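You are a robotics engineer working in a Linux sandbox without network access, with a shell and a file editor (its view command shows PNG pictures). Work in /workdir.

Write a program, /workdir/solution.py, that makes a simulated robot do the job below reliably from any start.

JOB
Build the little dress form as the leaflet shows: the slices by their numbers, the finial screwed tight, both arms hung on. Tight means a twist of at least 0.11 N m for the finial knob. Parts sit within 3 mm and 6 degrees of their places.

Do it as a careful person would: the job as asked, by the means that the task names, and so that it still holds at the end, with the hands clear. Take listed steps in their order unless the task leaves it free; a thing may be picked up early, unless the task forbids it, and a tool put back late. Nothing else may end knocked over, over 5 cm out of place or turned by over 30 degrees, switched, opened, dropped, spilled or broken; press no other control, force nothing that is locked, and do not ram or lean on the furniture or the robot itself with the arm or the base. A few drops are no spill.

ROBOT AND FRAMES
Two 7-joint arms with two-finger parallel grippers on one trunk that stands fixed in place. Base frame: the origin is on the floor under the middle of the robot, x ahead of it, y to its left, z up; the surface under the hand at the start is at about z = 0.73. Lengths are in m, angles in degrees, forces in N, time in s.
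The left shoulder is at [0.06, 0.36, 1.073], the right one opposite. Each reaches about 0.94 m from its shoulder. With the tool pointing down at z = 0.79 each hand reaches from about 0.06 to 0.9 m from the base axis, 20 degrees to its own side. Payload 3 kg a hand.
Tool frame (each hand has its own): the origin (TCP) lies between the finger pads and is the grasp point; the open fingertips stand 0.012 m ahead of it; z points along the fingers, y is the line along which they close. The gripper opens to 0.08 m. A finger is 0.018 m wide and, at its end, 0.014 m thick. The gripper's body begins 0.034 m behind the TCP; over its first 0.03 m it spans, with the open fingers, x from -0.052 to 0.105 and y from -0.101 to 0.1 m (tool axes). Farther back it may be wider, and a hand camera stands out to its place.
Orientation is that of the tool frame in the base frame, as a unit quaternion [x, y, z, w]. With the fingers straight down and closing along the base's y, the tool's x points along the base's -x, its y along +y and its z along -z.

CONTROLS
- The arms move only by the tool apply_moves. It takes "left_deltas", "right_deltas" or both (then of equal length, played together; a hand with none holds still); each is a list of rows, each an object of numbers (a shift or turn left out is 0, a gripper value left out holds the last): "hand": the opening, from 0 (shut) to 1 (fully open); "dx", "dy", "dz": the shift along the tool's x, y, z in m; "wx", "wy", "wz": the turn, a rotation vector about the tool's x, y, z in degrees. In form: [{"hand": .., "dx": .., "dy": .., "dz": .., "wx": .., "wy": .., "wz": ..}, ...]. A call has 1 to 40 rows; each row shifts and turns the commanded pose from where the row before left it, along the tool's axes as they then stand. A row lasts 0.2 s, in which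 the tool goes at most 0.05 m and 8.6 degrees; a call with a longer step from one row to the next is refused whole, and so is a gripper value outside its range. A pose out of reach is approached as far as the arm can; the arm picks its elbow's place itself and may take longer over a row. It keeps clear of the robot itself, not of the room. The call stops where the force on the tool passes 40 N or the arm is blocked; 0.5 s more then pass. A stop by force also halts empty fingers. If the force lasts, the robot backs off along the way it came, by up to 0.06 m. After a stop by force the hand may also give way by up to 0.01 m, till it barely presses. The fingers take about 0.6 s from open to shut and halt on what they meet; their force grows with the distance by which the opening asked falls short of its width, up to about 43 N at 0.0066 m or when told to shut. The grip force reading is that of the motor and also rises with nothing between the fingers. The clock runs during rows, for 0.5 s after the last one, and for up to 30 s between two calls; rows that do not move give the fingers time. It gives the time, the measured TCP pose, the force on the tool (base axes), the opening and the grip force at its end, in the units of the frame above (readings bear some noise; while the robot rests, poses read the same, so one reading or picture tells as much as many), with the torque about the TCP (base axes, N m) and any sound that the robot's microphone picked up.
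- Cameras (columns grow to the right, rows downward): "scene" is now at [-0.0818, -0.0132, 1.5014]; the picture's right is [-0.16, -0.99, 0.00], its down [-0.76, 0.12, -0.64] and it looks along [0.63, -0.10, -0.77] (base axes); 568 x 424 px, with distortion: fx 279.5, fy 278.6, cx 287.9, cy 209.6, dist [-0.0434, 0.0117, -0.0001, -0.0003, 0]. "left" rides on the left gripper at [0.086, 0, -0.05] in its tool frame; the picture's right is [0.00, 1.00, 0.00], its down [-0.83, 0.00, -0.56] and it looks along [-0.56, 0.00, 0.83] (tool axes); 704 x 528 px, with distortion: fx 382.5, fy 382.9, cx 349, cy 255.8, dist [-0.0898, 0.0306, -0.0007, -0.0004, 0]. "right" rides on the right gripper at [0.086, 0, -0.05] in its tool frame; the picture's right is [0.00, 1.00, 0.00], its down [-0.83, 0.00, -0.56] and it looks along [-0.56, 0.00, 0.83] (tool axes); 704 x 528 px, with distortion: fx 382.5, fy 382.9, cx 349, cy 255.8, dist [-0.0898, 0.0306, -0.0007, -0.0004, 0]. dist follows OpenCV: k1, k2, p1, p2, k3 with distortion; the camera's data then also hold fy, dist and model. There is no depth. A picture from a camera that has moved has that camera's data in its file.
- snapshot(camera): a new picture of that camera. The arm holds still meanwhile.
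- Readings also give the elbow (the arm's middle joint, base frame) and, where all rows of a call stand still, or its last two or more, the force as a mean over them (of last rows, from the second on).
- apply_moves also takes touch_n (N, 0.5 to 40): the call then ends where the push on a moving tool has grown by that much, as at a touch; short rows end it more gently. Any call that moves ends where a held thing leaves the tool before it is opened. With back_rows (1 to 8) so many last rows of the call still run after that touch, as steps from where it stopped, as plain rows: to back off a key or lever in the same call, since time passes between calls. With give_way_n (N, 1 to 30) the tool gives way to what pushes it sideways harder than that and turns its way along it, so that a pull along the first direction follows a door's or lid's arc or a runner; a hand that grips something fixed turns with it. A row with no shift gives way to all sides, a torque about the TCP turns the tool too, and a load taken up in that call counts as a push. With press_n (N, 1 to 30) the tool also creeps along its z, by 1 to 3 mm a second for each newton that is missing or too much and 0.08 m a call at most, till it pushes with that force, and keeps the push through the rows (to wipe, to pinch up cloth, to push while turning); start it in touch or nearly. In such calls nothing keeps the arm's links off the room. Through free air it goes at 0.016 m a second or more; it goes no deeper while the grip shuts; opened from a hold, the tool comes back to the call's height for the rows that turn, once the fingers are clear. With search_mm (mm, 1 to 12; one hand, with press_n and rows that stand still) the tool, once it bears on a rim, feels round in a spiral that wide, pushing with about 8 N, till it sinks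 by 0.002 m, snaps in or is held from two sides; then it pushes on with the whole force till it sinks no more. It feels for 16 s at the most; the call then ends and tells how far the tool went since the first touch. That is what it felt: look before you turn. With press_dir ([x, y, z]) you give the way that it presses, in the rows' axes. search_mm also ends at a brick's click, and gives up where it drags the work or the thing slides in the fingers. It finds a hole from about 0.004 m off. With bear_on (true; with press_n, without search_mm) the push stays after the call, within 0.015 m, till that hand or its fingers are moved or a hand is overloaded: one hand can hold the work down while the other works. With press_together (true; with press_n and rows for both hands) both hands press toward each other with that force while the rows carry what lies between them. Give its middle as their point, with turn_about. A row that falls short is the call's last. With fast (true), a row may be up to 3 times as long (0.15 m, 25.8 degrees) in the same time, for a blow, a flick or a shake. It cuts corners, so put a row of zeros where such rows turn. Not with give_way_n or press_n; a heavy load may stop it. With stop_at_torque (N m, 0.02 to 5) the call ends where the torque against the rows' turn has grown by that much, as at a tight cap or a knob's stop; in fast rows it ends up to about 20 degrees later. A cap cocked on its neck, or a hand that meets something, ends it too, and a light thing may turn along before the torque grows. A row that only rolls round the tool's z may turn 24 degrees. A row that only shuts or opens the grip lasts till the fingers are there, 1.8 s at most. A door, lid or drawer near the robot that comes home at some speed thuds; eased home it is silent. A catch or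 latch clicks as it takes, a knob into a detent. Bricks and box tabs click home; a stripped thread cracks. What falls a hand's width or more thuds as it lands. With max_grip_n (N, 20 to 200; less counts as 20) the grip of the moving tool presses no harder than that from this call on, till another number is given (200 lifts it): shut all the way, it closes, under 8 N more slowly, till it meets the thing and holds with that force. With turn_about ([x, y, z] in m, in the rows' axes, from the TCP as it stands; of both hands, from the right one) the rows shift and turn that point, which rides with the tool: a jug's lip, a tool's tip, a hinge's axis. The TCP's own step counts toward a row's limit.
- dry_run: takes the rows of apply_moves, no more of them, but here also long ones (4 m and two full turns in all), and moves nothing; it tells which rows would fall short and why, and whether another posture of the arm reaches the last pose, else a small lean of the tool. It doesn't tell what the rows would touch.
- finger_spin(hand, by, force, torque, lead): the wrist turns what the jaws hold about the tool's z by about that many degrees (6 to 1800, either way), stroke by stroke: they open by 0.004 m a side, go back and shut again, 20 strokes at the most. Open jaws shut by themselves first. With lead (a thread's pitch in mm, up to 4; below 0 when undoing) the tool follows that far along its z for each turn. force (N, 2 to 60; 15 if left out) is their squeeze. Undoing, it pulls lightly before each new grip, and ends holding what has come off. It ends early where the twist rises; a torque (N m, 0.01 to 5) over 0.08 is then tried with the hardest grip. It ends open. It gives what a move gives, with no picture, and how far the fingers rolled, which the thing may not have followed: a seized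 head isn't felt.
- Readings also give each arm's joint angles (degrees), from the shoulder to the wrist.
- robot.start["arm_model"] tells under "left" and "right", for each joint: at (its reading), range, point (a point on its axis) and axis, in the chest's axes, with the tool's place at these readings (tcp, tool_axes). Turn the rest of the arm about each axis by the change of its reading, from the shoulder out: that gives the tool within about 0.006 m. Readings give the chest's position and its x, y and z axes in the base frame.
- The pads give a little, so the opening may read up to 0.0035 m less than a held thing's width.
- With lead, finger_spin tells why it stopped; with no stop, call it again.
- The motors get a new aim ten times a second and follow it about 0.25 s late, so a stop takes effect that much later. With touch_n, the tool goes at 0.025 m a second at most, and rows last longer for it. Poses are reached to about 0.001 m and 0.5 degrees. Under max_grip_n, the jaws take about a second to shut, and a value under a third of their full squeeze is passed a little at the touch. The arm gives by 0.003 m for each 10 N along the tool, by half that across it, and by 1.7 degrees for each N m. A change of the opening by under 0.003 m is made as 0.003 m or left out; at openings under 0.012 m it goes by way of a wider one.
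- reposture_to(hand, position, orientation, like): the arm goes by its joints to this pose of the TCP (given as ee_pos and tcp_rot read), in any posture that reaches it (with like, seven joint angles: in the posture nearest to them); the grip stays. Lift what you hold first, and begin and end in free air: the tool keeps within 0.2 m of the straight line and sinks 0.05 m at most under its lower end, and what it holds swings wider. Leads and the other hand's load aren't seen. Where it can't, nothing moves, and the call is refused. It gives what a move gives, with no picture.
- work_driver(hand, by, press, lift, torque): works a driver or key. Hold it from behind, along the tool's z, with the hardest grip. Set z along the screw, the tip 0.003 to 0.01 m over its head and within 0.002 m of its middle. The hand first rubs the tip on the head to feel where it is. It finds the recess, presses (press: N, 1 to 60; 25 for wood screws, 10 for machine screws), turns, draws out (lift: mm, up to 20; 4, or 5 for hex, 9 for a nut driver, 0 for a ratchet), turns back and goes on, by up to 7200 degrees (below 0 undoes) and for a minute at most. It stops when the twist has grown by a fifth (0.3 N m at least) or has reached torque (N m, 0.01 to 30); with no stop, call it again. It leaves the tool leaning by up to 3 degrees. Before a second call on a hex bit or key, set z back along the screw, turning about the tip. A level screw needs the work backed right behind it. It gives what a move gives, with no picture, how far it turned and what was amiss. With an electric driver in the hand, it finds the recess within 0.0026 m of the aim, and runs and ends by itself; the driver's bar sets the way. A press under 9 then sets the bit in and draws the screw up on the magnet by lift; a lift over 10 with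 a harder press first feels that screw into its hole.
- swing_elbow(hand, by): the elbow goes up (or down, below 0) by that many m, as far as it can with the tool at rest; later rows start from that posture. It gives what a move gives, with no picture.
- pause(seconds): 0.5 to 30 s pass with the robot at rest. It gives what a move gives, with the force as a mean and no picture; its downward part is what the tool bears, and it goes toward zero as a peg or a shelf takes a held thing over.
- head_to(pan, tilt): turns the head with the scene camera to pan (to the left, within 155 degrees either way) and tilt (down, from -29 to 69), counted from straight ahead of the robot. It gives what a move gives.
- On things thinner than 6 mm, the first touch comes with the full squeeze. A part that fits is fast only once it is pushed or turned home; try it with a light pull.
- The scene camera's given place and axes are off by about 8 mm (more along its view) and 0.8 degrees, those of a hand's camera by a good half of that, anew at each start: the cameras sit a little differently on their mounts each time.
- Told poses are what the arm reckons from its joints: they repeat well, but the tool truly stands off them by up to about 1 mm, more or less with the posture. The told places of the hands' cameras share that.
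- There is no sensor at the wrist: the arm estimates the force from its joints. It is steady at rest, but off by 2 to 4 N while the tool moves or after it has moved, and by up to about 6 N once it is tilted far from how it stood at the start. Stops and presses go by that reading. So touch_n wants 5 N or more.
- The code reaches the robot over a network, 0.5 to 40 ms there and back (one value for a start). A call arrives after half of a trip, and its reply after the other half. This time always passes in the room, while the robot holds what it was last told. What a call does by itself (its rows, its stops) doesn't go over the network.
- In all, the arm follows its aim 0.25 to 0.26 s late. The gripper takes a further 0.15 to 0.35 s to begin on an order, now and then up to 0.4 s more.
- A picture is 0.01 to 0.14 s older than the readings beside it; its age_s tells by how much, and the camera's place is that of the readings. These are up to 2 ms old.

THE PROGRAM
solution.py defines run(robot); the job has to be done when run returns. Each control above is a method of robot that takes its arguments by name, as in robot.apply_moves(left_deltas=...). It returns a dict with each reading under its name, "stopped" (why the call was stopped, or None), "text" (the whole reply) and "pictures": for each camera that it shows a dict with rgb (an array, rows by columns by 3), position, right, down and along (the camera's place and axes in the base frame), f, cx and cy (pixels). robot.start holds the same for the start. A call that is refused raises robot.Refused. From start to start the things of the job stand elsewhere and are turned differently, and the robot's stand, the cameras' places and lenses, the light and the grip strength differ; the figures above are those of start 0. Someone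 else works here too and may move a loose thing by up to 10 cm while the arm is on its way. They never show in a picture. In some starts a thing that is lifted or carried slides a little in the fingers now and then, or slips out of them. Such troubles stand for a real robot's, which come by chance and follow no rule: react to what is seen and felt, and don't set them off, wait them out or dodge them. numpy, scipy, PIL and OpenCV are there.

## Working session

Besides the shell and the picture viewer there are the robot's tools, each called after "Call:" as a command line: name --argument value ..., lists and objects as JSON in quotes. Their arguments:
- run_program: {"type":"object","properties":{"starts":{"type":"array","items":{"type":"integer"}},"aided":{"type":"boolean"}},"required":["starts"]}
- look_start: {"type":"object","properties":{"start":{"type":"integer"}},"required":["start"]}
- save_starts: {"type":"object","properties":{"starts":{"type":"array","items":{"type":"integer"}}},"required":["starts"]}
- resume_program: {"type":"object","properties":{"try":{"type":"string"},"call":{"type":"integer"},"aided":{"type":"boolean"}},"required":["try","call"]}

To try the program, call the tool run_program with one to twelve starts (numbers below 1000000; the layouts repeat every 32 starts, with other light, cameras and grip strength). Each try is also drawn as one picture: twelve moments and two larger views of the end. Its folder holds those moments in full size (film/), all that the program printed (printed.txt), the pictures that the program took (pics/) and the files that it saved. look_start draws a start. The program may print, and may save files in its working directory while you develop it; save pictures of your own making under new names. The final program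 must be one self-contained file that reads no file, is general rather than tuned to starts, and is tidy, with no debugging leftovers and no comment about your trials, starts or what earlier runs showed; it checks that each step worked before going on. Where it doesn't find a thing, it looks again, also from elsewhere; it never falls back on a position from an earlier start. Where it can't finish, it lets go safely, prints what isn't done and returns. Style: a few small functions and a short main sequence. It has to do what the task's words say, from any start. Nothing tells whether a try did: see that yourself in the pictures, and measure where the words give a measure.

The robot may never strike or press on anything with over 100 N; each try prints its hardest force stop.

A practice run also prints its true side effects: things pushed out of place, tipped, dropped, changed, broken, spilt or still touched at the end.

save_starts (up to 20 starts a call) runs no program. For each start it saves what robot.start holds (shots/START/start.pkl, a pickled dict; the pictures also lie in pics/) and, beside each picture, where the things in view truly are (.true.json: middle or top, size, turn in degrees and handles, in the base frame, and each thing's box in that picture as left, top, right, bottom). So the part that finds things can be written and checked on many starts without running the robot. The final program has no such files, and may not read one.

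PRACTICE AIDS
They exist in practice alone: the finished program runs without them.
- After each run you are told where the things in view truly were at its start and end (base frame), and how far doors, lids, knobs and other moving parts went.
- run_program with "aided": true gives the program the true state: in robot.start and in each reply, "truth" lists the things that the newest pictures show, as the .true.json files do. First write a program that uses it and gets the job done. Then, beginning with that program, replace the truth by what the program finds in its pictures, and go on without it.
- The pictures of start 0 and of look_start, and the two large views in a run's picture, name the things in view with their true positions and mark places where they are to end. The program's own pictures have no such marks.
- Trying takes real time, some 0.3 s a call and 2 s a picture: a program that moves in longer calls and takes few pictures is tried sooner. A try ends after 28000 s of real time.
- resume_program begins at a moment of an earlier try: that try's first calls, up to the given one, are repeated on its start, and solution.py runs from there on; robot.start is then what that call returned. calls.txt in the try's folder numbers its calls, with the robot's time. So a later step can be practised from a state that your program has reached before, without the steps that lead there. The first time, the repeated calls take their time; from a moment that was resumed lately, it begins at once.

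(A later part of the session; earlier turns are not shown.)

Call:
run_program --starts '[100,101,102,103,104,105,106,107,108,109,110,111]'

```text
start 100: the program ran to its end; ended at 2068 s after 1165 calls; force stops 0; side effects: none; picture: runs/050_start100/film.png
truly, at the start (base frame, m): dress form stand middle [0.739, -0.095, 0.78], turned -89.0 degrees; hem slice middle [0.742, -0.255, 0.753], turned 110.0 degrees; hip slice middle [0.618, 0.299, 0.753], turned -99.0 degrees; belly slice middle [0.718, -0.441, 0.753], turned 45.0 degrees; waist slice middle [0.849, 0.062, 0.753], turned 123.0 degrees; midriff slice middle [0.601, -0.284, 0.753], turned 173.0 degrees; rib slice middle [0.722, 0.243, 0.753], turned -52.0 degrees; bust slice middle [0.688, 0.09, 0.753], turned 91.0 degrees; shoulder slice middle [0.582, -0.419, 0.754], turned 23.0 degrees; form neck middle [0.776, 0.144, 0.759], turned -52.0 degrees; neck disc middle [0.6, -0.061, 0.749], turned -89.0 degrees; form arm middle [0.825, -0.461, 0.797], turned -89.0 degrees; form arm middle [0.822, -0.361, 0.797], turned 91.0 degrees; finial knob middle [0.595, 0.159, 0.75], turned 88.0 degrees; green work board middle [0.715, -0.059, 0.782], turned -89.0 degrees
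truly, at the end (base frame, m): dress form stand middle [0.716, -0.06, 0.78], turned -64.0 degrees; hem slice middle [0.717, -0.059, 0.828], turned -64.0 degrees; hip slice middle [0.717, -0.059, 0.848], turned -65.0 degrees; belly slice middle [0.716, -0.059, 0.868], turned -66.0 degrees; waist slice middle [0.714, -0.06, 0.888], turned -66.0 degrees; midriff slice middle [0.712, -0.061, 0.907], turned -66.0 degrees; rib slice middle [0.711, -0.061, 0.927], turned -65.0 degrees; bust slice middle [0.711, -0.062, 0.947], turned -64.0 degrees; shoulder slice middle [0.714, -0.06, 0.968], turned -64.0 degrees; form neck middle [0.715, -0.06, 0.993], turned -65.0 degrees; neck disc middle [0.715, -0.06, 1.002], turned -90.0 degrees; form arm middle [0.825, -0.461, 0.797], turned -89.0 degrees; form arm middle [0.736, -0.105, 0.936], turned -64.0 degrees; finial knob middle [0.715, -0.06, 1.019], turned 95.0 degrees
Trouble: the right arm did not get to its posture
Trouble: the right arm did not get to its posture
Trouble: the finial is not in the fingers
Trouble: the second arm is not in the fingers
Trouble: the second arm is not found
Trouble: the second arm is not found
Trouble: the second arm is not found
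Trouble: the second arm is not found
Trouble: the second arm is not found
Not done: mounting the second arm, straightening the form

start 101: the program ran to its end; ended at 1126 s after 624 calls; force stops 0; side effects: none; picture: runs/050_start101/film.png
truly, at the start (base frame, m): dress form stand middle [0.685, 0.09, 0.78], turned -116.0 degrees; hem slice middle [0.709, -0.159, 0.753], turned -83.0 degrees; hip slice middle [0.525, 0.443, 0.753], turned 72.0 degrees; belly slice middle [0.606, -0.332, 0.753], turned -68.0 degrees; waist slice middle [0.711, 0.24, 0.753], turned 92.0 degrees; midriff slice middle [0.54, -0.215, 0.753], turned -42.0 degrees; rib slice middle [0.772, 0.487, 0.752], turned 106.0 degrees; bust slice middle [0.611, 0.306, 0.753], turned -68.0 degrees; shoulder slice middle [0.483, -0.334, 0.754], turned -132.0 degrees; form neck middle [0.487, 0.119, 0.759], turned -69.0 degrees; neck disc middle [0.506, 0.045, 0.749], turned -91.0 degrees; form arm middle [0.713, -0.364, 0.797], turned -91.0 degrees; form arm middle [0.715, -0.265, 0.797], turned 89.0 degrees; finial knob middle [0.638, -0.106, 0.75], turned 11.0 degrees; green work board middle [0.621, 0.042, 0.782], turned -91.0 degrees; dress form leaflet middle [0.958, 0.042, 0.863], turned -92.0 degrees
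truly, at the end (base frame, m): dress form stand middle [0.641, 0.062, 0.78], turned -66.0 degrees; hem slice middle [0.642, 0.063, 0.828], turned -67.0 degrees; hip slice middle [0.642, 0.063, 0.848], turned -68.0 degrees; belly slice middle [0.642, 0.063, 0.868], turned -70.0 degrees; waist slice middle [0.64, 0.063, 0.888], turned -70.0 degrees; midriff slice middle [0.638, 0.062, 0.908], turned -69.0 degrees; rib slice middle [0.637, 0.062, 0.927], turned -67.0 degrees; bust slice middle [0.637, 0.061, 0.947], turned -66.0 degrees; shoulder slice middle [0.641, 0.063, 0.968], turned -67.0 degrees; form neck middle [0.641, 0.063, 0.993], turned -69.0 degrees; neck disc middle [0.642, 0.063, 1.002], turned -79.0 degrees; form arm middle [0.622, 0.108, 0.936], turned 113.0 degrees; form arm middle [0.661, 0.018, 0.936], turned -67.0 degrees; finial knob middle [0.641, 0.063, 1.019], turned 153.0 degrees
The dress form is built.

start 102: the program ran to its end; ended at 1081 s after 638 calls; force stops 0; side effects: none; picture: runs/050_start102/film.png
truly, at the start (base frame, m): dress form stand middle [0.593, 0.116, 0.78], turned -95.0 degrees; hem slice middle [0.626, -0.034, 0.753], turned -65.0 degrees; hip slice middle [0.488, 0.511, 0.753], turned 96.0 degrees; belly slice middle [0.543, -0.224, 0.753], turned 99.0 degrees; waist slice middle [0.709, 0.295, 0.753], turned 13.0 degrees; midriff slice middle [0.437, -0.169, 0.753], turned -177.0 degrees; rib slice middle [0.743, 0.464, 0.753], turned -85.0 degrees; bust slice middle [0.601, 0.34, 0.753], turned 102.0 degrees; shoulder slice middle [0.447, -0.286, 0.754], turned -118.0 degrees; form neck middle [0.581, 0.434, 0.759], turned 53.0 degrees; neck disc middle [0.456, 0.104, 0.749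], turned -91.0 degrees; form arm middle [0.661, -0.307, 0.797], turned -91.0 degrees; form arm middle [0.663, -0.207, 0.797], turned 89.0 degrees; finial knob middle [0.707, 0.164, 0.75], turned 102.0 degrees; green work board middle [0.571, 0.101, 0.782], turned -91.0 degrees
truly, at the end (base frame, m): dress form stand middle [0.478, -0.026, 0.78], turned -95.0 degrees; hem slice middle [0.48, -0.027, 0.828], turned -95.0 degrees; hip slice middle [0.48, -0.027, 0.848], turned -97.0 degrees; belly slice middle [0.479, -0.027, 0.868], turned -97.0 degrees; waist slice middle [0.477, -0.027, 0.888], turned -97.0 degrees; midriff slice middle [0.475, -0.027, 0.907], turned -97.0 degrees; rib slice middle [0.474, -0.026, 0.927], turned -96.0 degrees; bust slice middle [0.474, -0.026, 0.947], turned -95.0 degrees; shoulder slice middle [0.478, -0.026, 0.968], turned -95.0 degrees; form neck middle [0.478, -0.026, 0.993], turned -1.0 degrees; neck disc middle [0.478, -0.026, 1.002], turned -91.0 degrees; form arm middle [0.482, 0.023, 0.936], turned 85.0 degrees; form arm middle [0.474, -0.076, 0.936], turned -95.0 degrees; finial knob middle [0.478, -0.026, 1.019], turned 140.0 degrees
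The dress form is built.

start 103: the program ran to its end; ended at 1070 s after 631 calls; force stops 0; side effects: none; picture: runs/050_start103/film.png
truly, at the start (base frame, m): dress form stand middle [0.568, -0.068, 0.78], turned -96.0 degrees; hem slice middle [0.705, -0.105, 0.753], turned -12.0 degrees; hip slice middle [0.458, 0.322, 0.753], turned 6.0 degrees; belly slice middle [0.57, -0.373, 0.753], turned -1.0 degrees; waist slice middle [0.704, 0.221, 0.753], turned -54.0 degrees; midriff slice middle [0.519, -0.234, 0.753], turned -168.0 degrees; rib slice middle [0.729, 0.445, 0.753], turned 40.0 degrees; bust slice middle [0.563, 0.277, 0.753], turned -101.0 degrees; shoulder slice middle [0.429, -0.348, 0.754], turned 146.0 degrees; form neck middle [0.438, -0.126, 0.759], turned -146.0 degrees; neck disc middle [0.458, 0.02, 0.749], turned -89.0 degrees; form arm middle [0.679, -0.381, 0.797], turned -89.0 degrees; form arm middle [0.677, -0.282, 0.797], turned 91.0 degrees; finial knob middle [0.489, 0.104, 0.75], turned -179.0 degrees; green work board middle [0.573, 0.022, 0.782], turned -89.0 degrees; dress form leaflet middle [0.905, 0.001, 0.863], turned -94.0 degrees
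truly, at the end (base frame, m): dress form stand middle [0.554, -0.068, 0.78], turned -96.0 degrees; hem slice middle [0.555, -0.068, 0.828], turned -96.0 degrees; hip slice middle [0.555, -0.068, 0.848], turned -98.0 degrees; belly slice middle [0.555, -0.068, 0.868], turned -99.0 degrees; waist slice middle [0.553, -0.068, 0.888], turned -98.0 degrees; midriff slice middle [0.551, -0.068, 0.908], turned -97.0 degrees; rib slice middle [0.55, -0.068, 0.927], turned -96.0 degrees; bust slice middle [0.55, -0.069, 0.947], turned -96.0 degrees; shoulder slice middle [0.554, -0.069, 0.968], turned -96.0 degrees; form neck middle [0.554, -0.069, 0.993], turned 174.0 degrees; neck disc middle [0.554, -0.069, 1.002], turned -82.0 degrees; form arm middle [0.56, -0.02, 0.936], turned 84.0 degrees; form arm middle [0.549, -0.118, 0.936], turned -96.0 degrees; finial knob middle [0.554, -0.069, 1.019], turned 138.0 degrees
The dress form is built.

start 104: the program ran to its end; ended at 1267 s after 743 calls; force stops 0; side effects: none; picture: runs/050_start104/film.png
truly, at the start (base frame, m): dress form stand middle [0.726, -0.072, 0.78], turned -180.0 degrees; hem slice middle [0.699, -0.211, 0.753], turned -112.0 degrees; hip slice middle [0.486, 0.256, 0.753], turned -14.0 degrees; belly slice middle [0.632, -0.355, 0.753], turned -10.0 degrees; waist slice middle [0.741, 0.173, 0.753], turned -85.0 degrees; midriff slice middle [0.492, -0.236, 0.753], turned -70.0 degrees; rib slice middle [0.642, 0.348, 0.753], turned 103.0 degrees; bust slice middle [0.592, 0.146, 0.753], turned -86.0 degrees; shoulder slice middle [0.479, -0.338, 0.754], turned -158.0 degrees; form neck middle [0.548, 0.472, 0.743], turned 178.0 degrees; neck disc middle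 [0.51, -0.01, 0.749], turned -90.0 degrees; form arm middle [0.725, -0.415, 0.797], turned -90.0 degrees; form arm middle [0.725, -0.315, 0.797], turned 90.0 degrees; finial knob middle [0.486, 0.04, 0.75], turned -129.0 degrees; green work board middle [0.625, -0.01, 0.782], turned -90.0 degrees
truly, at the end (base frame, m): dress form stand middle [0.614, -0.081, 0.78], turned -180.0 degrees; hem slice middle [0.614, -0.082, 0.828], turned -180.0 degrees; hip slice middle [0.615, -0.082, 0.848], turned 178.0 degrees; belly slice middle [0.615, -0.082, 0.868], turned 177.0 degrees; waist slice middle [0.615, -0.08, 0.888], turned 177.0 degrees; midriff slice middle [0.615, -0.077, 0.908], turned 178.0 degrees; rib slice middle [0.616, -0.076, 0.927], turned 179.0 degrees; bust slice middle [0.616, -0.077, 0.947], turned 180.0 degrees; shoulder slice middle [0.616, -0.08, 0.968], turned 179.0 degrees; form neck middle [0.616, -0.081, 0.993], turned 176.0 degrees; neck disc middle [0.615, -0.081, 1.002], turned -45.0 degrees; form arm middle [0.666, -0.081, 0.936], turned 1.0 degrees; form arm middle [0.566, -0.08, 0.936], turned 179.0 degrees; finial knob middle [0.616, -0.081, 1.019], turned 124.0 degrees
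Trouble: the left arm did not get to its posture
Trouble: the right arm did not get to its posture
Trouble: the neck is not in the fingers
The dress form is built.

start 105: the program ran to its end; ended at 1342 s after 747 calls; force stops 0; side effects: none; picture: runs/050_start105/film.png
truly, at the start (base frame, m): dress form stand middle [0.8, 0.03, 0.78], turned -111.0 degrees; hem slice middle [0.772, -0.166, 0.753], turned -6.0 degrees; hip slice middle [0.595, 0.391, 0.753], turned 162.0 degrees; belly slice middle [0.674, -0.342, 0.753], turned 64.0 degrees; waist slice middle [0.838, 0.287, 0.753], turned 52.0 degrees; midriff slice middle [0.596, -0.17, 0.753], turned -97.0 degrees; rib slice middle [0.767, 0.445, 0.753], turned -24.0 degrees; bust slice middle [0.739, 0.307, 0.753], turned 1.0 degrees; shoulder slice middle [0.57, -0.32, 0.754], turned 52.0 degrees; form neck middle [0.738, 0.244, 0.759], turned 146.0 degrees; neck disc middle [0.61, 0.04, 0.749], turned -90.0 degrees; form arm middle [0.825, -0.365, 0.797], turned -90.0 degrees; form arm middle [0.825, -0.265, 0.797], turned 90.0 degrees; finial knob middle [0.735, 0.16, 0.75], turned -162.0 degrees; green work board middle [0.725, 0.04, 0.782], turned -90.0 degrees
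truly, at the end (base frame, m): dress form stand middle [0.726, 0.0, 0.78], turned -61.0 degrees; hem slice middle [0.727, 0.001, 0.828], turned -62.0 degrees; hip slice middle [0.727, 0.001, 0.848], turned -63.0 degrees; belly slice middle [0.726, 0.001, 0.868], turned -64.0 degrees; waist slice middle [0.724, 0.0, 0.888], turned -64.0 degrees; midriff slice middle [0.722, -0.001, 0.908], turned -64.0 degrees; rib slice middle [0.721, -0.001, 0.927], turned -62.0 degrees; bust slice middle [0.722, -0.001, 0.947], turned -62.0 degrees; shoulder slice middle [0.725, 0.0, 0.968], turned -63.0 degrees; form neck middle [0.726, 0.0, 0.993], turned 117.0 degrees; neck disc middle [0.726, 0.001, 1.002], turned -92.0 degrees; form arm middle [0.703, 0.044, 0.936], turned 117.0 degrees; form arm middle [0.748, -0.043, 0.936], turned -63.0 degrees; finial knob middle [0.726, 0.0, 1.019], turned 124.0 degrees
Trouble: the left arm did not get to its posture
Trouble: the rib is not in the fingers
Trouble: the right arm did not get to its posture
The dress form is built.

start 106: the program ran to its end; ended at 1386 s after 866 calls; force stops 0; side effects: none; picture: runs/050_start106/film.png
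truly, at the start (base frame, m): dress form stand middle [0.727, 0.057, 0.78], turned 101.0 degrees; hem slice middle [0.684, -0.106, 0.753], turned -169.0 degrees; hip slice middle [0.543, 0.371, 0.753], turned -78.0 degrees; belly slice middle [0.62, -0.272, 0.753], turned -77.0 degrees; waist slice middle [0.703, 0.208, 0.753], turned -31.0 degrees; midriff slice middle [0.488, -0.16, 0.753], turned 40.0 degrees; rib slice middle [0.746, 0.418, 0.753], turned 159.0 degrees; bust slice middle [0.591, 0.214, 0.753], turned 123.0 degrees; shoulder slice middle [0.494, -0.253, 0.754], turned -14.0 degrees; form neck middle [0.614, 0.456, 0.759], turned -52.0 degrees; neck disc middle [0.513, 0.086, 0.749], turned -89.0 degrees; form arm middle [0.736, -0.315, 0.797], turned -89.0 degrees; form arm middle [0.733, -0.215, 0.797], turned 91.0 degrees; finial knob middle [0.501, 0.159, 0.75], turned 52.0 degrees; green work board middle [0.628, 0.088, 0.782], turned -89.0 degrees
truly, at the end (base frame, m): dress form stand middle [0.658, 0.039, 0.78], turned 126.0 degrees; hem slice middle [0.657, 0.038, 0.828], turned 125.0 degrees; hip slice middle [0.657, 0.038, 0.848], turned 126.0 degrees; belly slice middle [0.657, 0.039, 0.868], turned 125.0 degrees; waist slice middle [0.658, 0.04, 0.888], turned 126.0 degrees; midriff slice middle [0.66, 0.041, 0.907], turned 126.0 degrees; rib slice middle [0.66, 0.041, 0.927], turned 125.0 degrees; bust slice middle [0.66, 0.042, 0.947], turned 125.0 degrees; shoulder slice middle [0.657, 0.04, 0.968], turned 125.0 degrees; form neck middle [0.657, 0.039, 0.993], turned -55.0 degrees; neck disc middle [0.657, 0.04, 1.002], turned -83.0 degrees; form arm middle [0.736, -0.315, 0.797], turned -89.0 degrees; form arm middle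 [0.733, -0.216, 0.797], turned 91.0 degrees
Trouble: the left arm did not get to its posture
Trouble: the left arm did not get to its posture
Trouble: no grip is found for the finial
Trouble: no grip is found for the finial
Trouble: no grip is found for the finial
Trouble: no grip is found for the finial
Trouble: no grip is found for the finial
Not done: mounting the finial, tightening the finial, mounting the first arm, mounting the second arm, straightening the form

start 107: the program ran to its end; ended at 1303 s after 780 calls; force stops 0; side effects: none; picture: runs/050_start107/film.png
truly, at the start (base frame, m): dress form stand middle [0.517, -0.027, 0.78], turned 18.0 degrees; hem slice middle [0.531, -0.206, 0.753], turned 72.0 degrees; hip slice middle [0.348, 0.438, 0.753], turned -102.0 degrees; belly slice middle [0.447, -0.376, 0.753], turned -112.0 degrees; waist slice middle [0.528, 0.138, 0.753], turned 152.0 degrees; midriff slice middle [0.3, -0.22, 0.753], turned 170.0 degrees; rib slice middle [0.58, 0.358, 0.753], turned -167.0 degrees; bust slice middle [0.441, 0.311, 0.753], turned -88.0 degrees; shoulder slice middle [0.319, -0.336, 0.754], turned 89.0 degrees; form neck middle [0.262, -0.099, 0.759], turned -83.0 degrees; neck disc middle [0.307, 0.003, 0.749], turned -92.0 degrees; form arm middle [0.508, -0.409, 0.797], turned -92.0 degrees; form arm middle [0.511, -0.309, 0.797], turned 88.0 degrees; finial knob middle [0.403, 0.14, 0.75], turned 79.0 degrees; green work board middle [0.422, -0.001, 0.782], turned -92.0 degrees; dress form leaflet middle [0.764, -0.021, 0.863], turned -83.0 degrees
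truly, at the end (base frame, m): dress form stand middle [0.517, -0.027, 0.78], turned 18.0 degrees; hem slice middle [0.517, -0.026, 0.828], turned 19.0 degrees; hip slice middle [0.516, -0.026, 0.848], turned 17.0 degrees; belly slice middle [0.517, -0.026, 0.868], turned 16.0 degrees; waist slice middle [0.517, -0.029, 0.888], turned 15.0 degrees; midriff slice middle [0.518, -0.031, 0.907], turned 16.0 degrees; rib slice middle [0.518, -0.032, 0.927], turned 17.0 degrees; bust slice middle [0.518, -0.031, 0.947], turned 18.0 degrees; shoulder slice middle [0.517, -0.028, 0.968], turned 18.0 degrees; form neck middle [0.517, -0.027, 0.993], turned -70.0 degrees; neck disc middle [0.516, -0.027, 1.002], turned -113.0 degrees; form arm middle [0.469, -0.043, 0.936], turned -162.0 degrees; form arm middle [0.564, -0.012, 0.936], turned 18.0 degrees; finial knob middle [0.517, -0.027, 1.019], turned 123.0 degrees
Trouble: the left arm did not get to its posture
Trouble: the right arm did not get to its posture
Trouble: the right arm did not get to its posture
Trouble: the left arm did not get to its posture
The dress form is built.

start 108: the program ran to its end; ended at 1076 s after 627 calls; force stops 0; side effects: none; picture: runs/050_start108/film.png
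truly, at the start (base frame, m): dress form stand middle [0.74, -0.031, 0.78], turned -14.0 degrees; hem slice middle [0.814, -0.17, 0.753], turned -147.0 degrees; hip slice middle [0.568, 0.275, 0.753], turned -11.0 degrees; belly slice middle [0.733, -0.371, 0.753], turned -74.0 degrees; waist slice middle [0.804, 0.235, 0.753], turned -110.0 degrees; midriff slice middle [0.661, -0.227, 0.753], turned -163.0 degrees; rib slice middle [0.794, 0.408, 0.753], turned -51.0 degrees; bust slice middle [0.718, 0.234, 0.753], turned -101.0 degrees; shoulder slice middle [0.638, -0.339, 0.754], turned -90.0 degrees; form neck middle [0.852, 0.144, 0.759], turned 68.0 degrees; neck disc middle [0.612, 0.001, 0.749], turned -89.0 degrees; form arm middle [0.835, -0.4, 0.797], turned -89.0 degrees; form arm middle [0.832, -0.3, 0.797], turned 91.0 degrees; finial knob middle [0.565, -0.022, 0.75], turned -43.0 degrees; green work board middle [0.727, 0.003, 0.782], turned -89.0 degrees
truly, at the end (base frame, m): dress form stand middle [0.625, 0.121, 0.78], turned -40.0 degrees; hem slice middle [0.625, 0.122, 0.828], turned -40.0 degrees; hip slice middle [0.626, 0.122, 0.848], turned -42.0 degrees; belly slice middle [0.625, 0.122, 0.868], turned -42.0 degrees; waist slice middle [0.624, 0.12, 0.888], turned -41.0 degrees; midriff slice middle [0.623, 0.119, 0.907], turned -41.0 degrees; rib slice middle [0.623, 0.118, 0.927], turned -40.0 degrees; bust slice middle [0.622, 0.118, 0.947], turned -39.0 degrees; shoulder slice middle [0.624, 0.121, 0.968], turned -39.0 degrees; form neck middle [0.624, 0.121, 0.993], turned 141.0 degrees; neck disc middle [0.624, 0.122, 1.002], turned -49.0 degrees; form arm middle [0.586, 0.152, 0.936], turned 141.0 degrees; form arm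 middle [0.662, 0.09, 0.936], turned -39.0 degrees; finial knob middle [0.624, 0.121, 1.019], turned -114.0 degrees
The dress form is built.

start 109: the program ran to its end; ended at 1172 s after 676 calls; force stops 0; side effects: none; picture: runs/050_start109/film.png
truly, at the start (base frame, m): dress form stand middle [0.634, 0.033, 0.78], turned -91.0 degrees; hem slice middle [0.692, -0.161, 0.753], turned 153.0 degrees; hip slice middle [0.432, 0.401, 0.753], turned 142.0 degrees; belly slice middle [0.62, -0.349, 0.753], turned -2.0 degrees; waist slice middle [0.69, 0.306, 0.753], turned 1.0 degrees; midriff slice middle [0.489, -0.22, 0.753], turned -28.0 degrees; rib slice middle [0.632, 0.436, 0.753], turned -57.0 degrees; bust slice middle [0.596, 0.196, 0.753], turned 88.0 degrees; shoulder slice middle [0.488, -0.349, 0.754], turned 80.0 degrees; form neck middle [0.475, 0.206, 0.759], turned -167.0 degrees; neck disc middle [0.469, 0.04, 0.749], turned -90.0 degrees; form arm middle [0.686, -0.364, 0.797], turned -90.0 degrees; form arm middle [0.685, -0.264, 0.797], turned 90.0 degrees; finial knob middle [0.6, -0.11, 0.75], turned 148.0 degrees; green work board middle [0.584, 0.041, 0.782], turned -90.0 degrees
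truly, at the end (base frame, m): dress form stand middle [0.635, -0.009, 0.78], turned -91.0 degrees; hem slice middle [0.636, -0.009, 0.828], turned -90.0 degrees; hip slice middle [0.636, -0.009, 0.848], turned -91.0 degrees; belly slice middle [0.636, -0.009, 0.868], turned -93.0 degrees; waist slice middle [0.634, -0.009, 0.888], turned -92.0 degrees; midriff slice middle [0.632, -0.009, 0.908], turned -92.0 degrees; rib slice middle [0.631, -0.009, 0.927], turned -93.0 degrees; bust slice middle [0.631, -0.009, 0.947], turned -92.0 degrees; shoulder slice middle [0.635, -0.009, 0.968], turned -91.0 degrees; form neck middle [0.635, -0.009, 0.993], turned 179.0 degrees; neck disc middle [0.636, -0.009, 1.002], turned -88.0 degrees; form arm middle [0.635, 0.041, 0.936], turned 90.0 degrees; form arm middle [0.635, -0.058, 0.936], turned -91.0 degrees; finial knob middle [0.635, -0.009, 1.019], turned 179.0 degrees
The dress form is built.

start 110: the program ran to its end; ended at 1069 s after 610 calls; force stops 0; side effects: none; picture: runs/050_start110/film.png
truly, at the start (base frame, m): dress form stand middle [0.615, -0.153, 0.78], turned 75.0 degrees; hem slice middle [0.693, -0.303, 0.753], turned -50.0 degrees; hip slice middle [0.453, 0.229, 0.753], turned -162.0 degrees; belly slice middle [0.528, -0.458, 0.753], turned 88.0 degrees; waist slice middle [0.699, 0.108, 0.753], turned 80.0 degrees; midriff slice middle [0.429, -0.326, 0.753], turned 82.0 degrees; rib slice middle [0.604, 0.231, 0.753], turned 32.0 degrees; bust slice middle [0.57, 0.03, 0.753], turned 108.0 degrees; shoulder slice middle [0.425, -0.489, 0.754], turned 86.0 degrees; form neck middle [0.547, -0.274, 0.759], turned 0.0 degrees; neck disc middle [0.454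, -0.11, 0.749], turned -89.0 degrees; form arm middle [0.675, -0.512, 0.797], turned -89.0 degrees; form arm middle [0.673, -0.412, 0.797], turned 91.0 degrees; finial knob middle [0.49, -0.179, 0.75], turned 136.0 degrees; green work board middle [0.569, -0.109, 0.782], turned -89.0 degrees; dress form leaflet middle [0.882, -0.075, 0.863], turned -89.0 degrees
truly, at the end (base frame, m): dress form stand middle [0.615, -0.153, 0.78], turned 75.0 degrees; hem slice middle [0.614, -0.153, 0.828], turned 74.0 degrees; hip slice middle [0.614, -0.153, 0.848], turned 73.0 degrees; belly slice middle [0.614, -0.153, 0.868], turned 72.0 degrees; waist slice middle [0.616, -0.154, 0.888], turned 72.0 degrees; midriff slice middle [0.618, -0.155, 0.908], turned 73.0 degrees; rib slice middle [0.618, -0.155, 0.927], turned 73.0 degrees; bust slice middle [0.618, -0.154, 0.947], turned 75.0 degrees; shoulder slice middle [0.615, -0.154, 0.968], turned 75.0 degrees; form neck middle [0.615, -0.154, 0.993], turned -12.0 degrees; neck disc middle [0.615, -0.154, 1.002], turned -85.0 degrees; form arm middle [0.602, -0.201, 0.936], turned -105.0 degrees; form arm middle [0.628, -0.106, 0.936], turned 75.0 degrees; finial knob middle [0.615, -0.154, 1.019], turned 146.0 degrees
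The dress form is built.

start 111: the program ran to its end; ended at 1129 s after 658 calls; force stops 0; side effects: none; picture: runs/050_start111/film.png
truly, at the start (base frame, m): dress form stand middle [0.541, -0.047, 0.78], turned 0.0 degrees; hem slice middle [0.64, -0.312, 0.753], turned -15.0 degrees; hip slice middle [0.414, 0.164, 0.753], turned 177.0 degrees; belly slice middle [0.552, -0.477, 0.753], turned -122.0 degrees; waist slice middle [0.661, 0.07, 0.753], turned -53.0 degrees; midriff slice middle [0.455, -0.344, 0.753], turned -130.0 degrees; rib slice middle [0.689, 0.277, 0.752], turned -173.0 degrees; bust slice middle [0.532, 0.091, 0.753], turned -18.0 degrees; shoulder slice middle [0.401, -0.477, 0.754], turned -19.0 degrees; form neck middle [0.656, 0.205, 0.759], turned 16.0 degrees; neck disc middle [0.406, -0.105, 0.749], turned -90.0 degrees; form arm middle [0.623, -0.509, 0.797], turned -90.0 degrees; form arm middle [0.622, -0.409, 0.797], turned 90.0 degrees; finial knob middle [0.368, -0.031, 0.75], turned 25.0 degrees; green work board middle [0.521, -0.104, 0.782], turned -90.0 degrees; dress form leaflet middle [0.839, -0.06, 0.863], turned -86.0 degrees
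truly, at the end (base frame, m): dress form stand middle [0.541, -0.047, 0.78], turned 0.0 degrees; hem slice middle [0.541, -0.046, 0.828], turned 0.0 degrees; hip slice middle [0.541, -0.046, 0.848], turned -1.0 degrees; belly slice middle [0.541, -0.046, 0.868], turned -3.0 degrees; waist slice middle [0.542, -0.048, 0.888], turned -2.0 degrees; midriff slice middle [0.542, -0.05, 0.908], turned -3.0 degrees; rib slice middle [0.542, -0.051, 0.927], turned -2.0 degrees; bust slice middle [0.541, -0.051, 0.947], turned -1.0 degrees; shoulder slice middle [0.541, -0.047, 0.968], turned -1.0 degrees; form neck middle [0.541, -0.047, 0.993], turned -4.0 degrees; neck disc middle [0.541, -0.047, 1.002], turned -94.0 degrees; form arm middle [0.492, -0.046, 0.936], turned 180.0 degrees; form arm middle [0.59, -0.048, 0.936], turned -1.0 degrees; finial knob middle [0.541, -0.047, 1.019], turned 110.0 degrees
Trouble: the midriff did not go into its place
The dress form is built.
```

View /workdir/runs/050_start100/film.png

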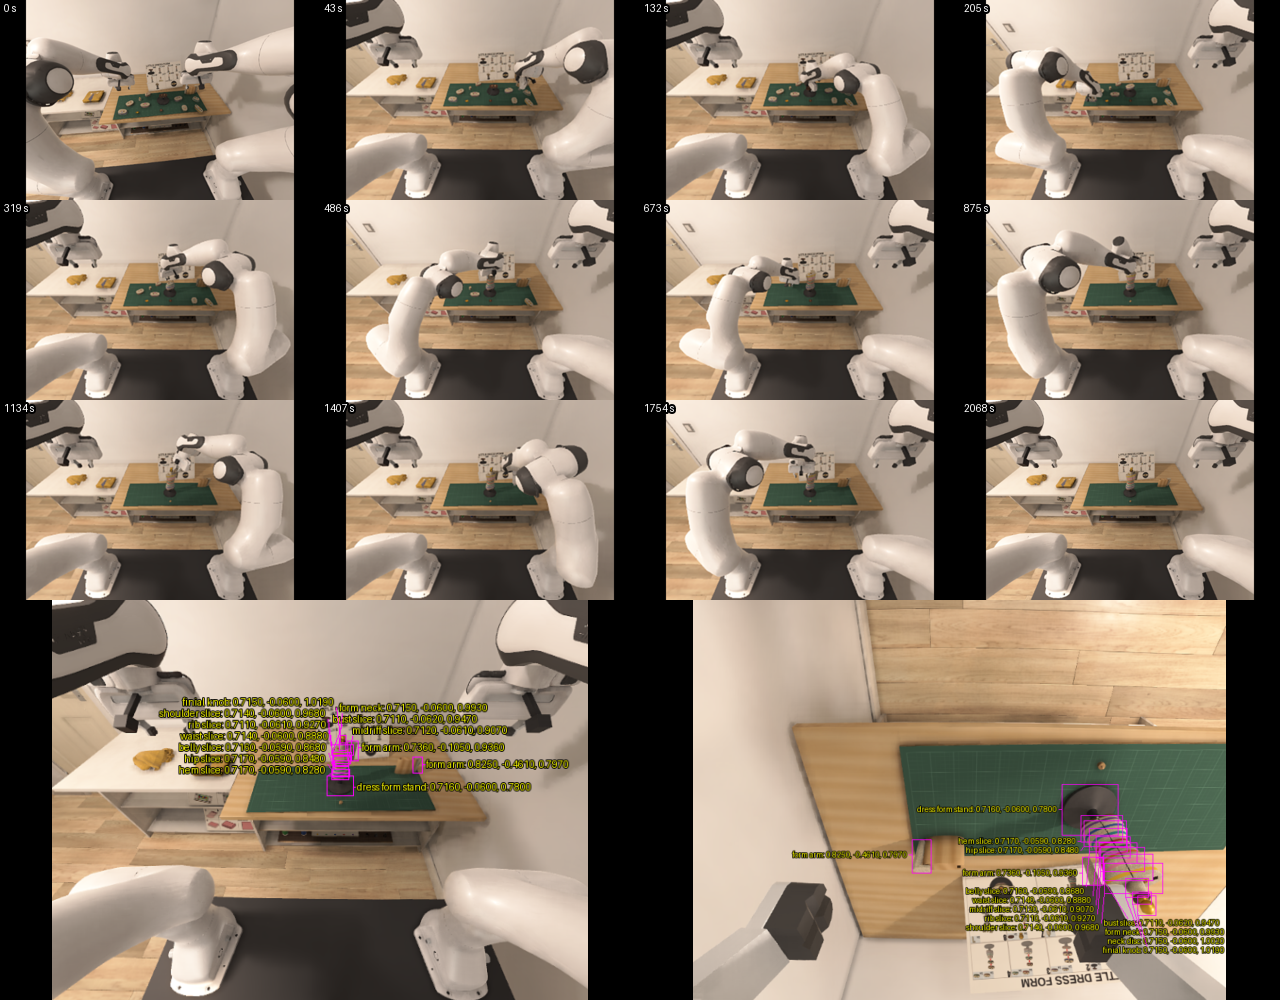

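```bash
cd /workdir/runs; ls 050_start100 050_start106; ls 050_start100/pics | wc -l;  ls 050_start100/pics | tail -3; head -3 050_start100/calls.txt | cut -c1-200; ls 050_start100/pics | grep png | sed 's/.png//' | tr '\n' ' ' | cut -c1-3500; df -h /workdir | tail -1
```

```text
050_start100:
calls.txt
film
film.png
pics
printed.txt
solution.py

050_start106:
calls.txt
film
film.png
pics
printed.txt
solution.py
502
994_right.png
997_right.json
997_right.png
1 1.7 s reposture_to
2 3.2 s reposture_to
3 4.8 s reposture_to
000_left 000_right 000_scene 006_scene 012_left 015_left 019_left 022_left 026_left 033_right 037_right 041_right 044_right 048_right 056_left 059_left 065_right 070_right 078_right 082_right 089_right 094_right 1000_right 1007_left 100_right 1010_left 1013_left 1016_left 1021_left 1027_right 1031_right 1034_right 1037_right 1041_right 1048_right 1051_right 1058_left 1063_left 1066_left 1069_left 1073_left 1080_right 1083_right 1086_right 1089_right 108_right 1092_right 1098_left 1101_left 1104_left 1107_left 1112_left 1119_right 1123_right 1126_right 1129_right 1133_right 1140_right 1143_right 114_right 1150_left 1154_left 1157_left 1160_left 1164_left 1171_right 1174_right 1178_right 117_right 1181_right 1184_right 1190_left 1193_left 1196_left 1199_left 1204_left 1210_right 1214_right 1217_right 121_right 1220_right 1224_right 131_right 134_right 142_left 150_left 155_left 159_left 162_left 172_left 175_left 183_right 190_right 200_right 203_right 209_right 212_right 216_right 224_right 228_right 231_right 235_right 244_right 247_right 255_left 263_left 268_left 275_left 283_right 291_right 295_right 298_right 301_right 311_right 314_right 319_right 327_right 331_right 334_right 337_right 347_right 350_right 357_left 365_left 369_left 372_left 375_left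 385_left 388_left 393_left 400_left 406_left 409_left 412_left 421_left 425_left 432_right 439_right 449_right 452_right 457_right 460_right 466_right 474_right 478_right 481_right 484_right 494_right 497_right 504_left 512_left 520_right 528_left 531_left 535_left 542_left 545_left 554_right 561_right 566_right 569_right 572_right 578_right 581_right 589_left 593_left 600_left 606_left 609_left 616_left 619_left 623_left 630_left 635_left 638_left 641_left 647_left 651_left 658_right 671_right 678_left 685_left 689_left 692_left 702_right 709_right 714_right 719_left 722_left 732_right 736_right 743_left 750_right 757_right 765_right 769_right 773_right 776_right 784_left 788_left 791_left 794_left 798_left 805_right 808_right 811_right 814_right 817_right 824_left 827_left 830_left 833_left 838_left 844_right 848_right 851_right 854_right 858_right 866_right 869_right 876_left 880_left 883_left 886_left 890_left 897_right 900_right 903_right 906_right 909_right 916_left 919_left 922_left 925_left 930_left 936_right 940_right 943_right 946_right 949_right 957_right 960_right 967_left 971_left 974_left 977_left 981_left 988_right 991_right 994_right 997_right 
/dev/vda        252G   11G   71G  14% /
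```

```bash
cd /workdir/dev; cat mont.py; cat > pp.py <<'E'
import sys,glob,cv2,numpy as np
from mont import mont
run=sys.argv[1]; ims=[]
for n in sys.argv[2].split(','):
    f=glob.glob(f'/workdir/runs/{run}/pics/{int(n):03d}_*.png')[0]; im=cv2.imread(f); cv2.putText(im,f.split('/')[-1][:-4],(5,25),0,.8,(0,0,255),2); ims.append(cv2.resize(im,(704,528)))
c=int(sys.argv[3]) if len(sys.argv)>3 else 3
while len(ims)%c: ims.append(ims[0]*0)
m=np.vstack([np.hstack(ims[i:i+c]) for i in range(0,len(ims),c)]); k=min(1,1600/m.shape[1]); cv2.imwrite('m.png',cv2.resize(m,None,fx=k,fy=k,interpolation=cv2.INTER_AREA))
E
python3 pp.py 050_start100 743,750,757,765,769,773,776,784,788; sed -n 705,745p ../runs/050_start100/calls.txt | tr '\n' ';'
```

```text
import sys,cv2,numpy as np
def mont(files,cols=3,w=620,crop=None,out='/workdir/dev/m.png',flip=True):
    T=[]
    for f in files:
        im=cv2.imread(f) if isinstance(f,str) else f
        if crop: im=im[crop[1]:crop[3],crop[0]:crop[2]]
        if flip: im=im[::-1,::-1]
        im=cv2.resize(im,(w,int(w*im.shape[0]/im.shape[1])),interpolation=cv2.INTER_CUBIC if w>im.shape[1] else cv2.INTER_AREA)
        if isinstance(f,str): cv2.putText(im,f[-28:],(4,14),0,0.5,(0,255,255),1)
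        T.append(im)
    while len(T)%cols: T.append(0*T[0])
    cv2.imwrite(out,np.vstack([np.hstack(T[i:i+cols]) for i in range(0,len(T),cols)]))
705 1181.7 s apply_moves;706 1183.0 s apply_moves;707 1183.7 s apply_moves;708 1186.4 s reposture_to;709 1189.0 s reposture_to;710 1190.0 s pause;711 1190.0 s snapshot;712 1193.1 s reposture_to;713 1194.1 s pause;714 1194.1 s snapshot;715 1220.8 s apply_moves;716 1223.9 s reposture_to;717 1224.9 s pause;718 1224.9 s snapshot;719 1228.0 s reposture_to;720 1229.0 s pause;721 1229.0 s snapshot;722 1257.2 s apply_moves;723 1259.4 s reposture_to;724 1261.4 s reposture_to;725 1263.2 s reposture_to;726 1264.8 s reposture_to;727 1265.8 s pause;728 1265.8 s snapshot;729 1267.2 s reposture_to;730 1269.3 s reposture_to;731 1270.3 s pause;732 1270.3 s snapshot;733 1273.3 s reposture_to;734 1274.3 s pause;735 1274.3 s snapshot;736 1276.7 s reposture_to;737 1277.7 s pause;738 1277.7 s snapshot;739 1279.5 s reposture_to;740 1281.2 s reposture_to;741 1282.2 s pause;742 1282.2 s snapshot;743 1283.0 s apply_moves;744 1285.1 s reposture_to;745 1287.1 s reposture_to;
```

View /workdir/dev/m.png

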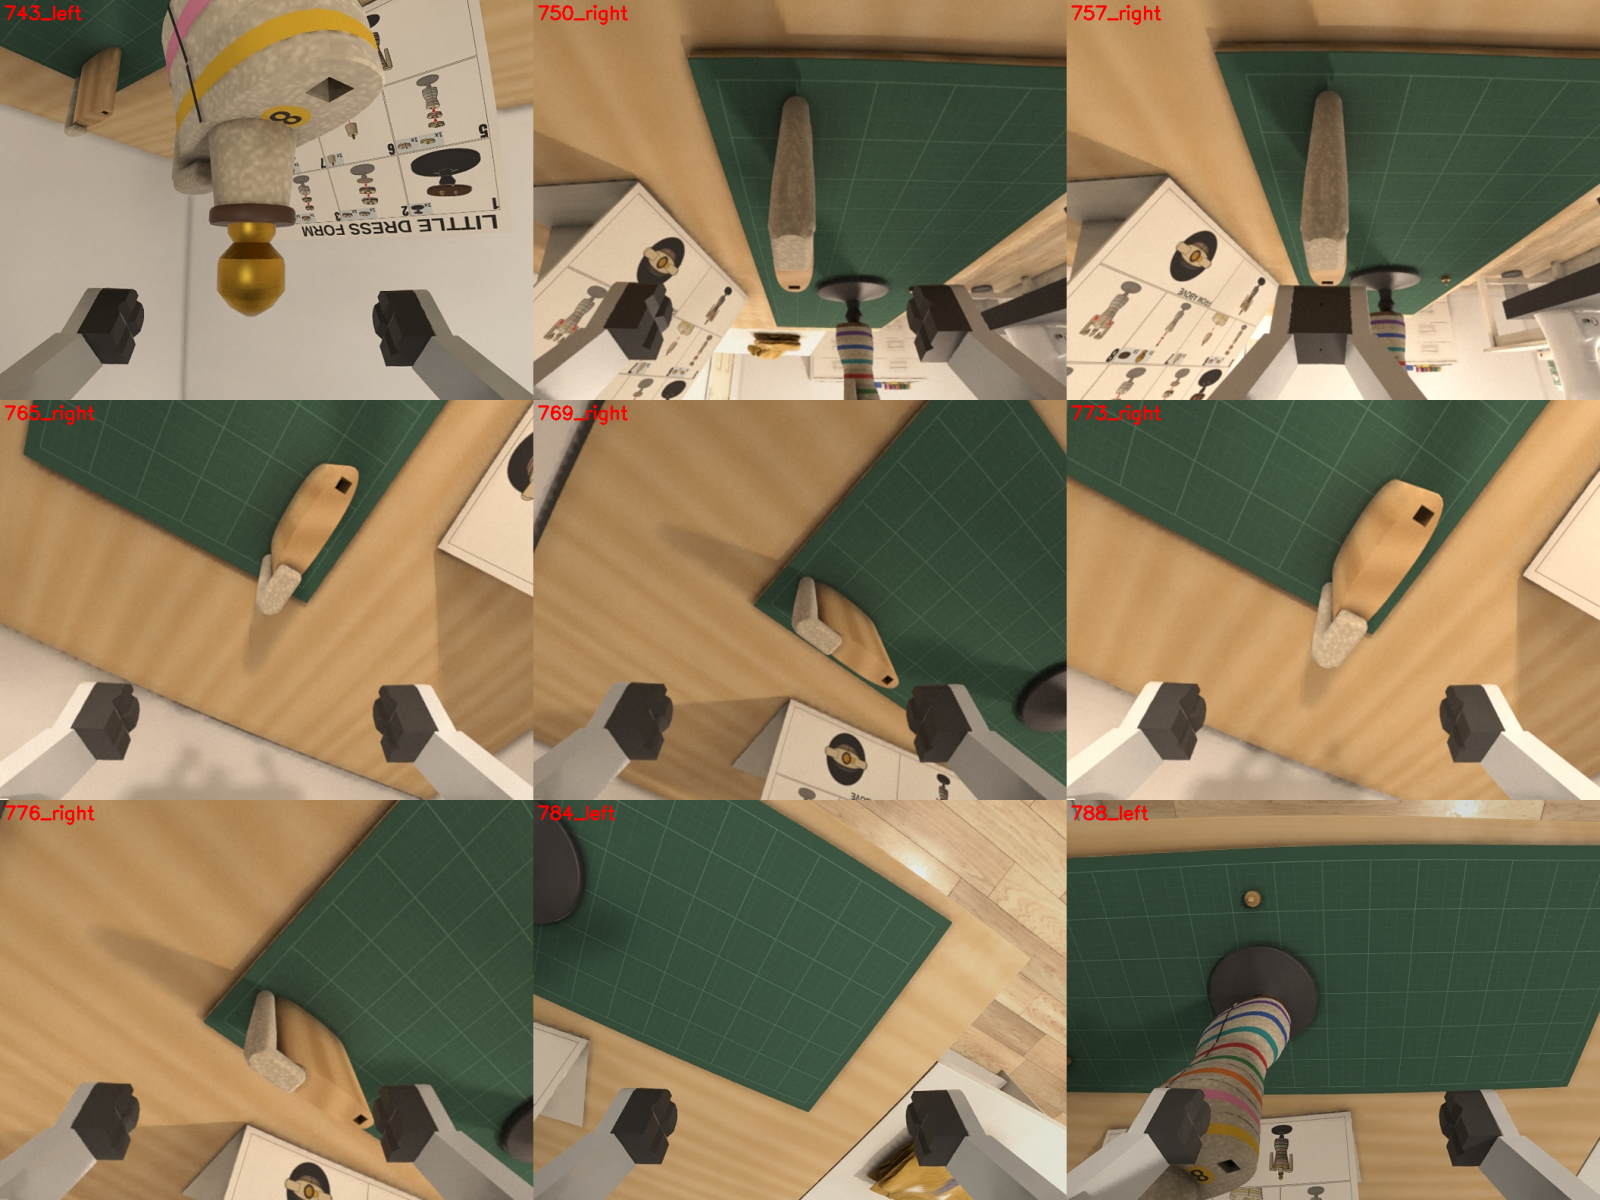

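```bash
cd /workdir/dev; ls ../runs/050_start106/pics | grep png | sed 's/.png//' | sort -n | tail -85 | tr '\n' ' '
```

```text
573_left 577_left 583_right 586_right 589_right 592_right 595_right 601_left 605_left 608_left 611_left 614_left 620_right 624_right 627_right 630_right 635_right 645_left 648_left 654_left 658_left 661_left 664_left 668_left 674_right 677_right 680_right 683_right 686_right 696_left 699_left 704_left 707_left 712_left 717_left 720_left 723_left 727_left 733_right 736_right 739_right 742_right 745_right 755_left 758_left 763_left 766_left 771_left 775_left 778_left 781_left 785_left 792_right 795_right 798_right 801_right 804_right 812_left 815_left 821_left 824_left 829_left 833_left 836_left 839_left 843_left 849_right 852_right 855_right 858_right 862_right 870_left 873_left 878_left 881_left 886_left 890_left 894_left 897_left 901_left 907_right 910_right 913_right 916_right 919_right 
```

View /workdir/runs/050_start106/film.png

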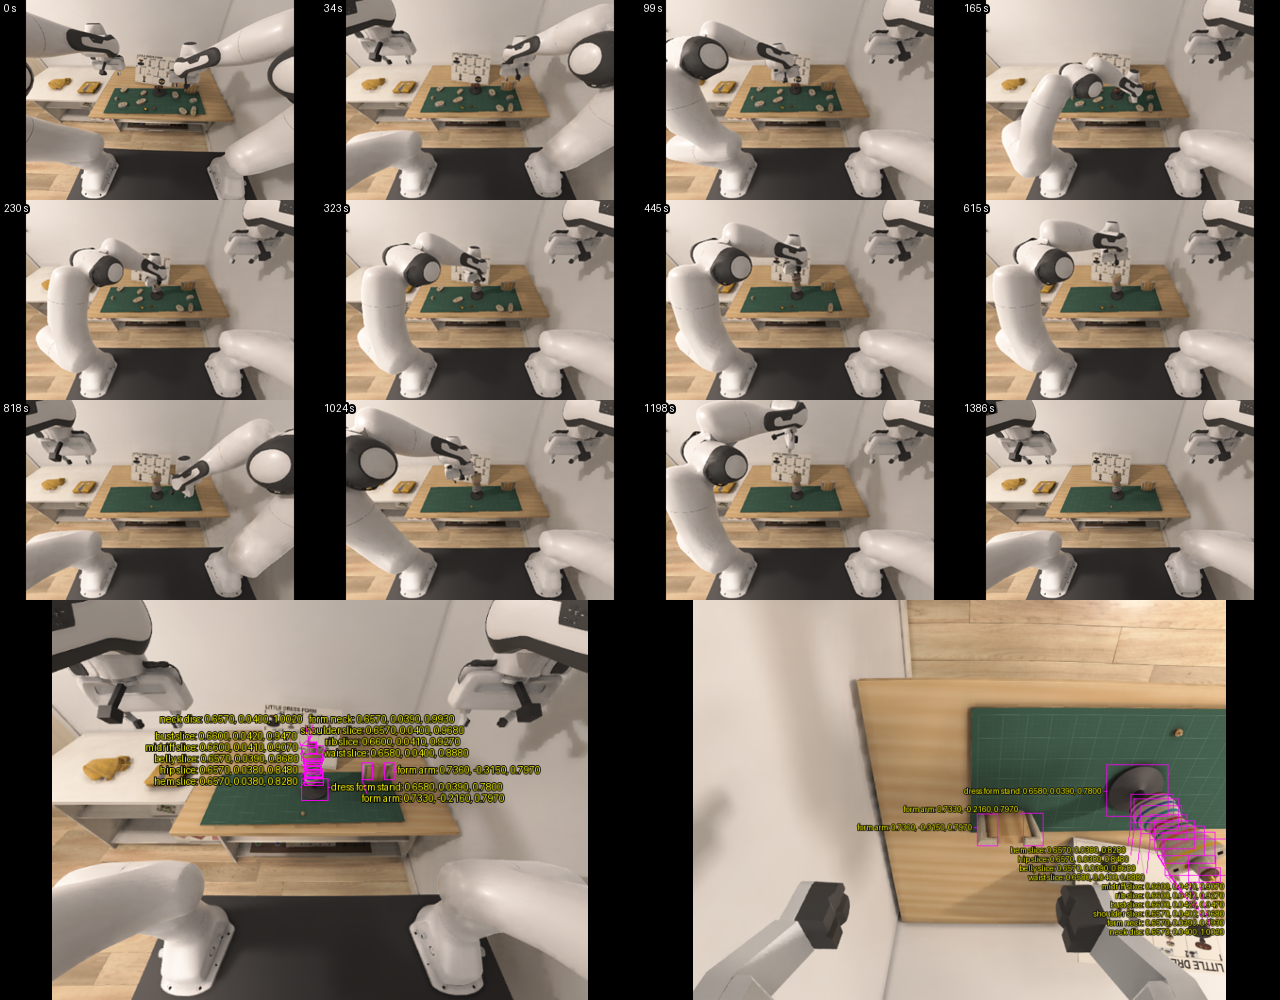

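```bash
cd /workdir/dev; ls ../runs/050_start106/pics | grep png | sed 's/.png//' | sort -n | awk -F_ '$1>470 && $1<575' | tr '\n' ' '; python3 pp.py 050_start106 $(ls ../runs/050_start106/pics | grep png | sed 's/.png//' | sort -n | awk -F_ '$1>520 && $1<580 {print $1}' | tail -12 | tr '\n' ',' | sed 's/,$//') 4
```

```text
471_left 475_left 478_left 485_left 488_left 495_left 502_left 507_left 510_left 513_left 520_left 523_left 530_left 537_left 545_left 549_left 554_left 557_left 562_left 566_left 570_left 573_left 
```

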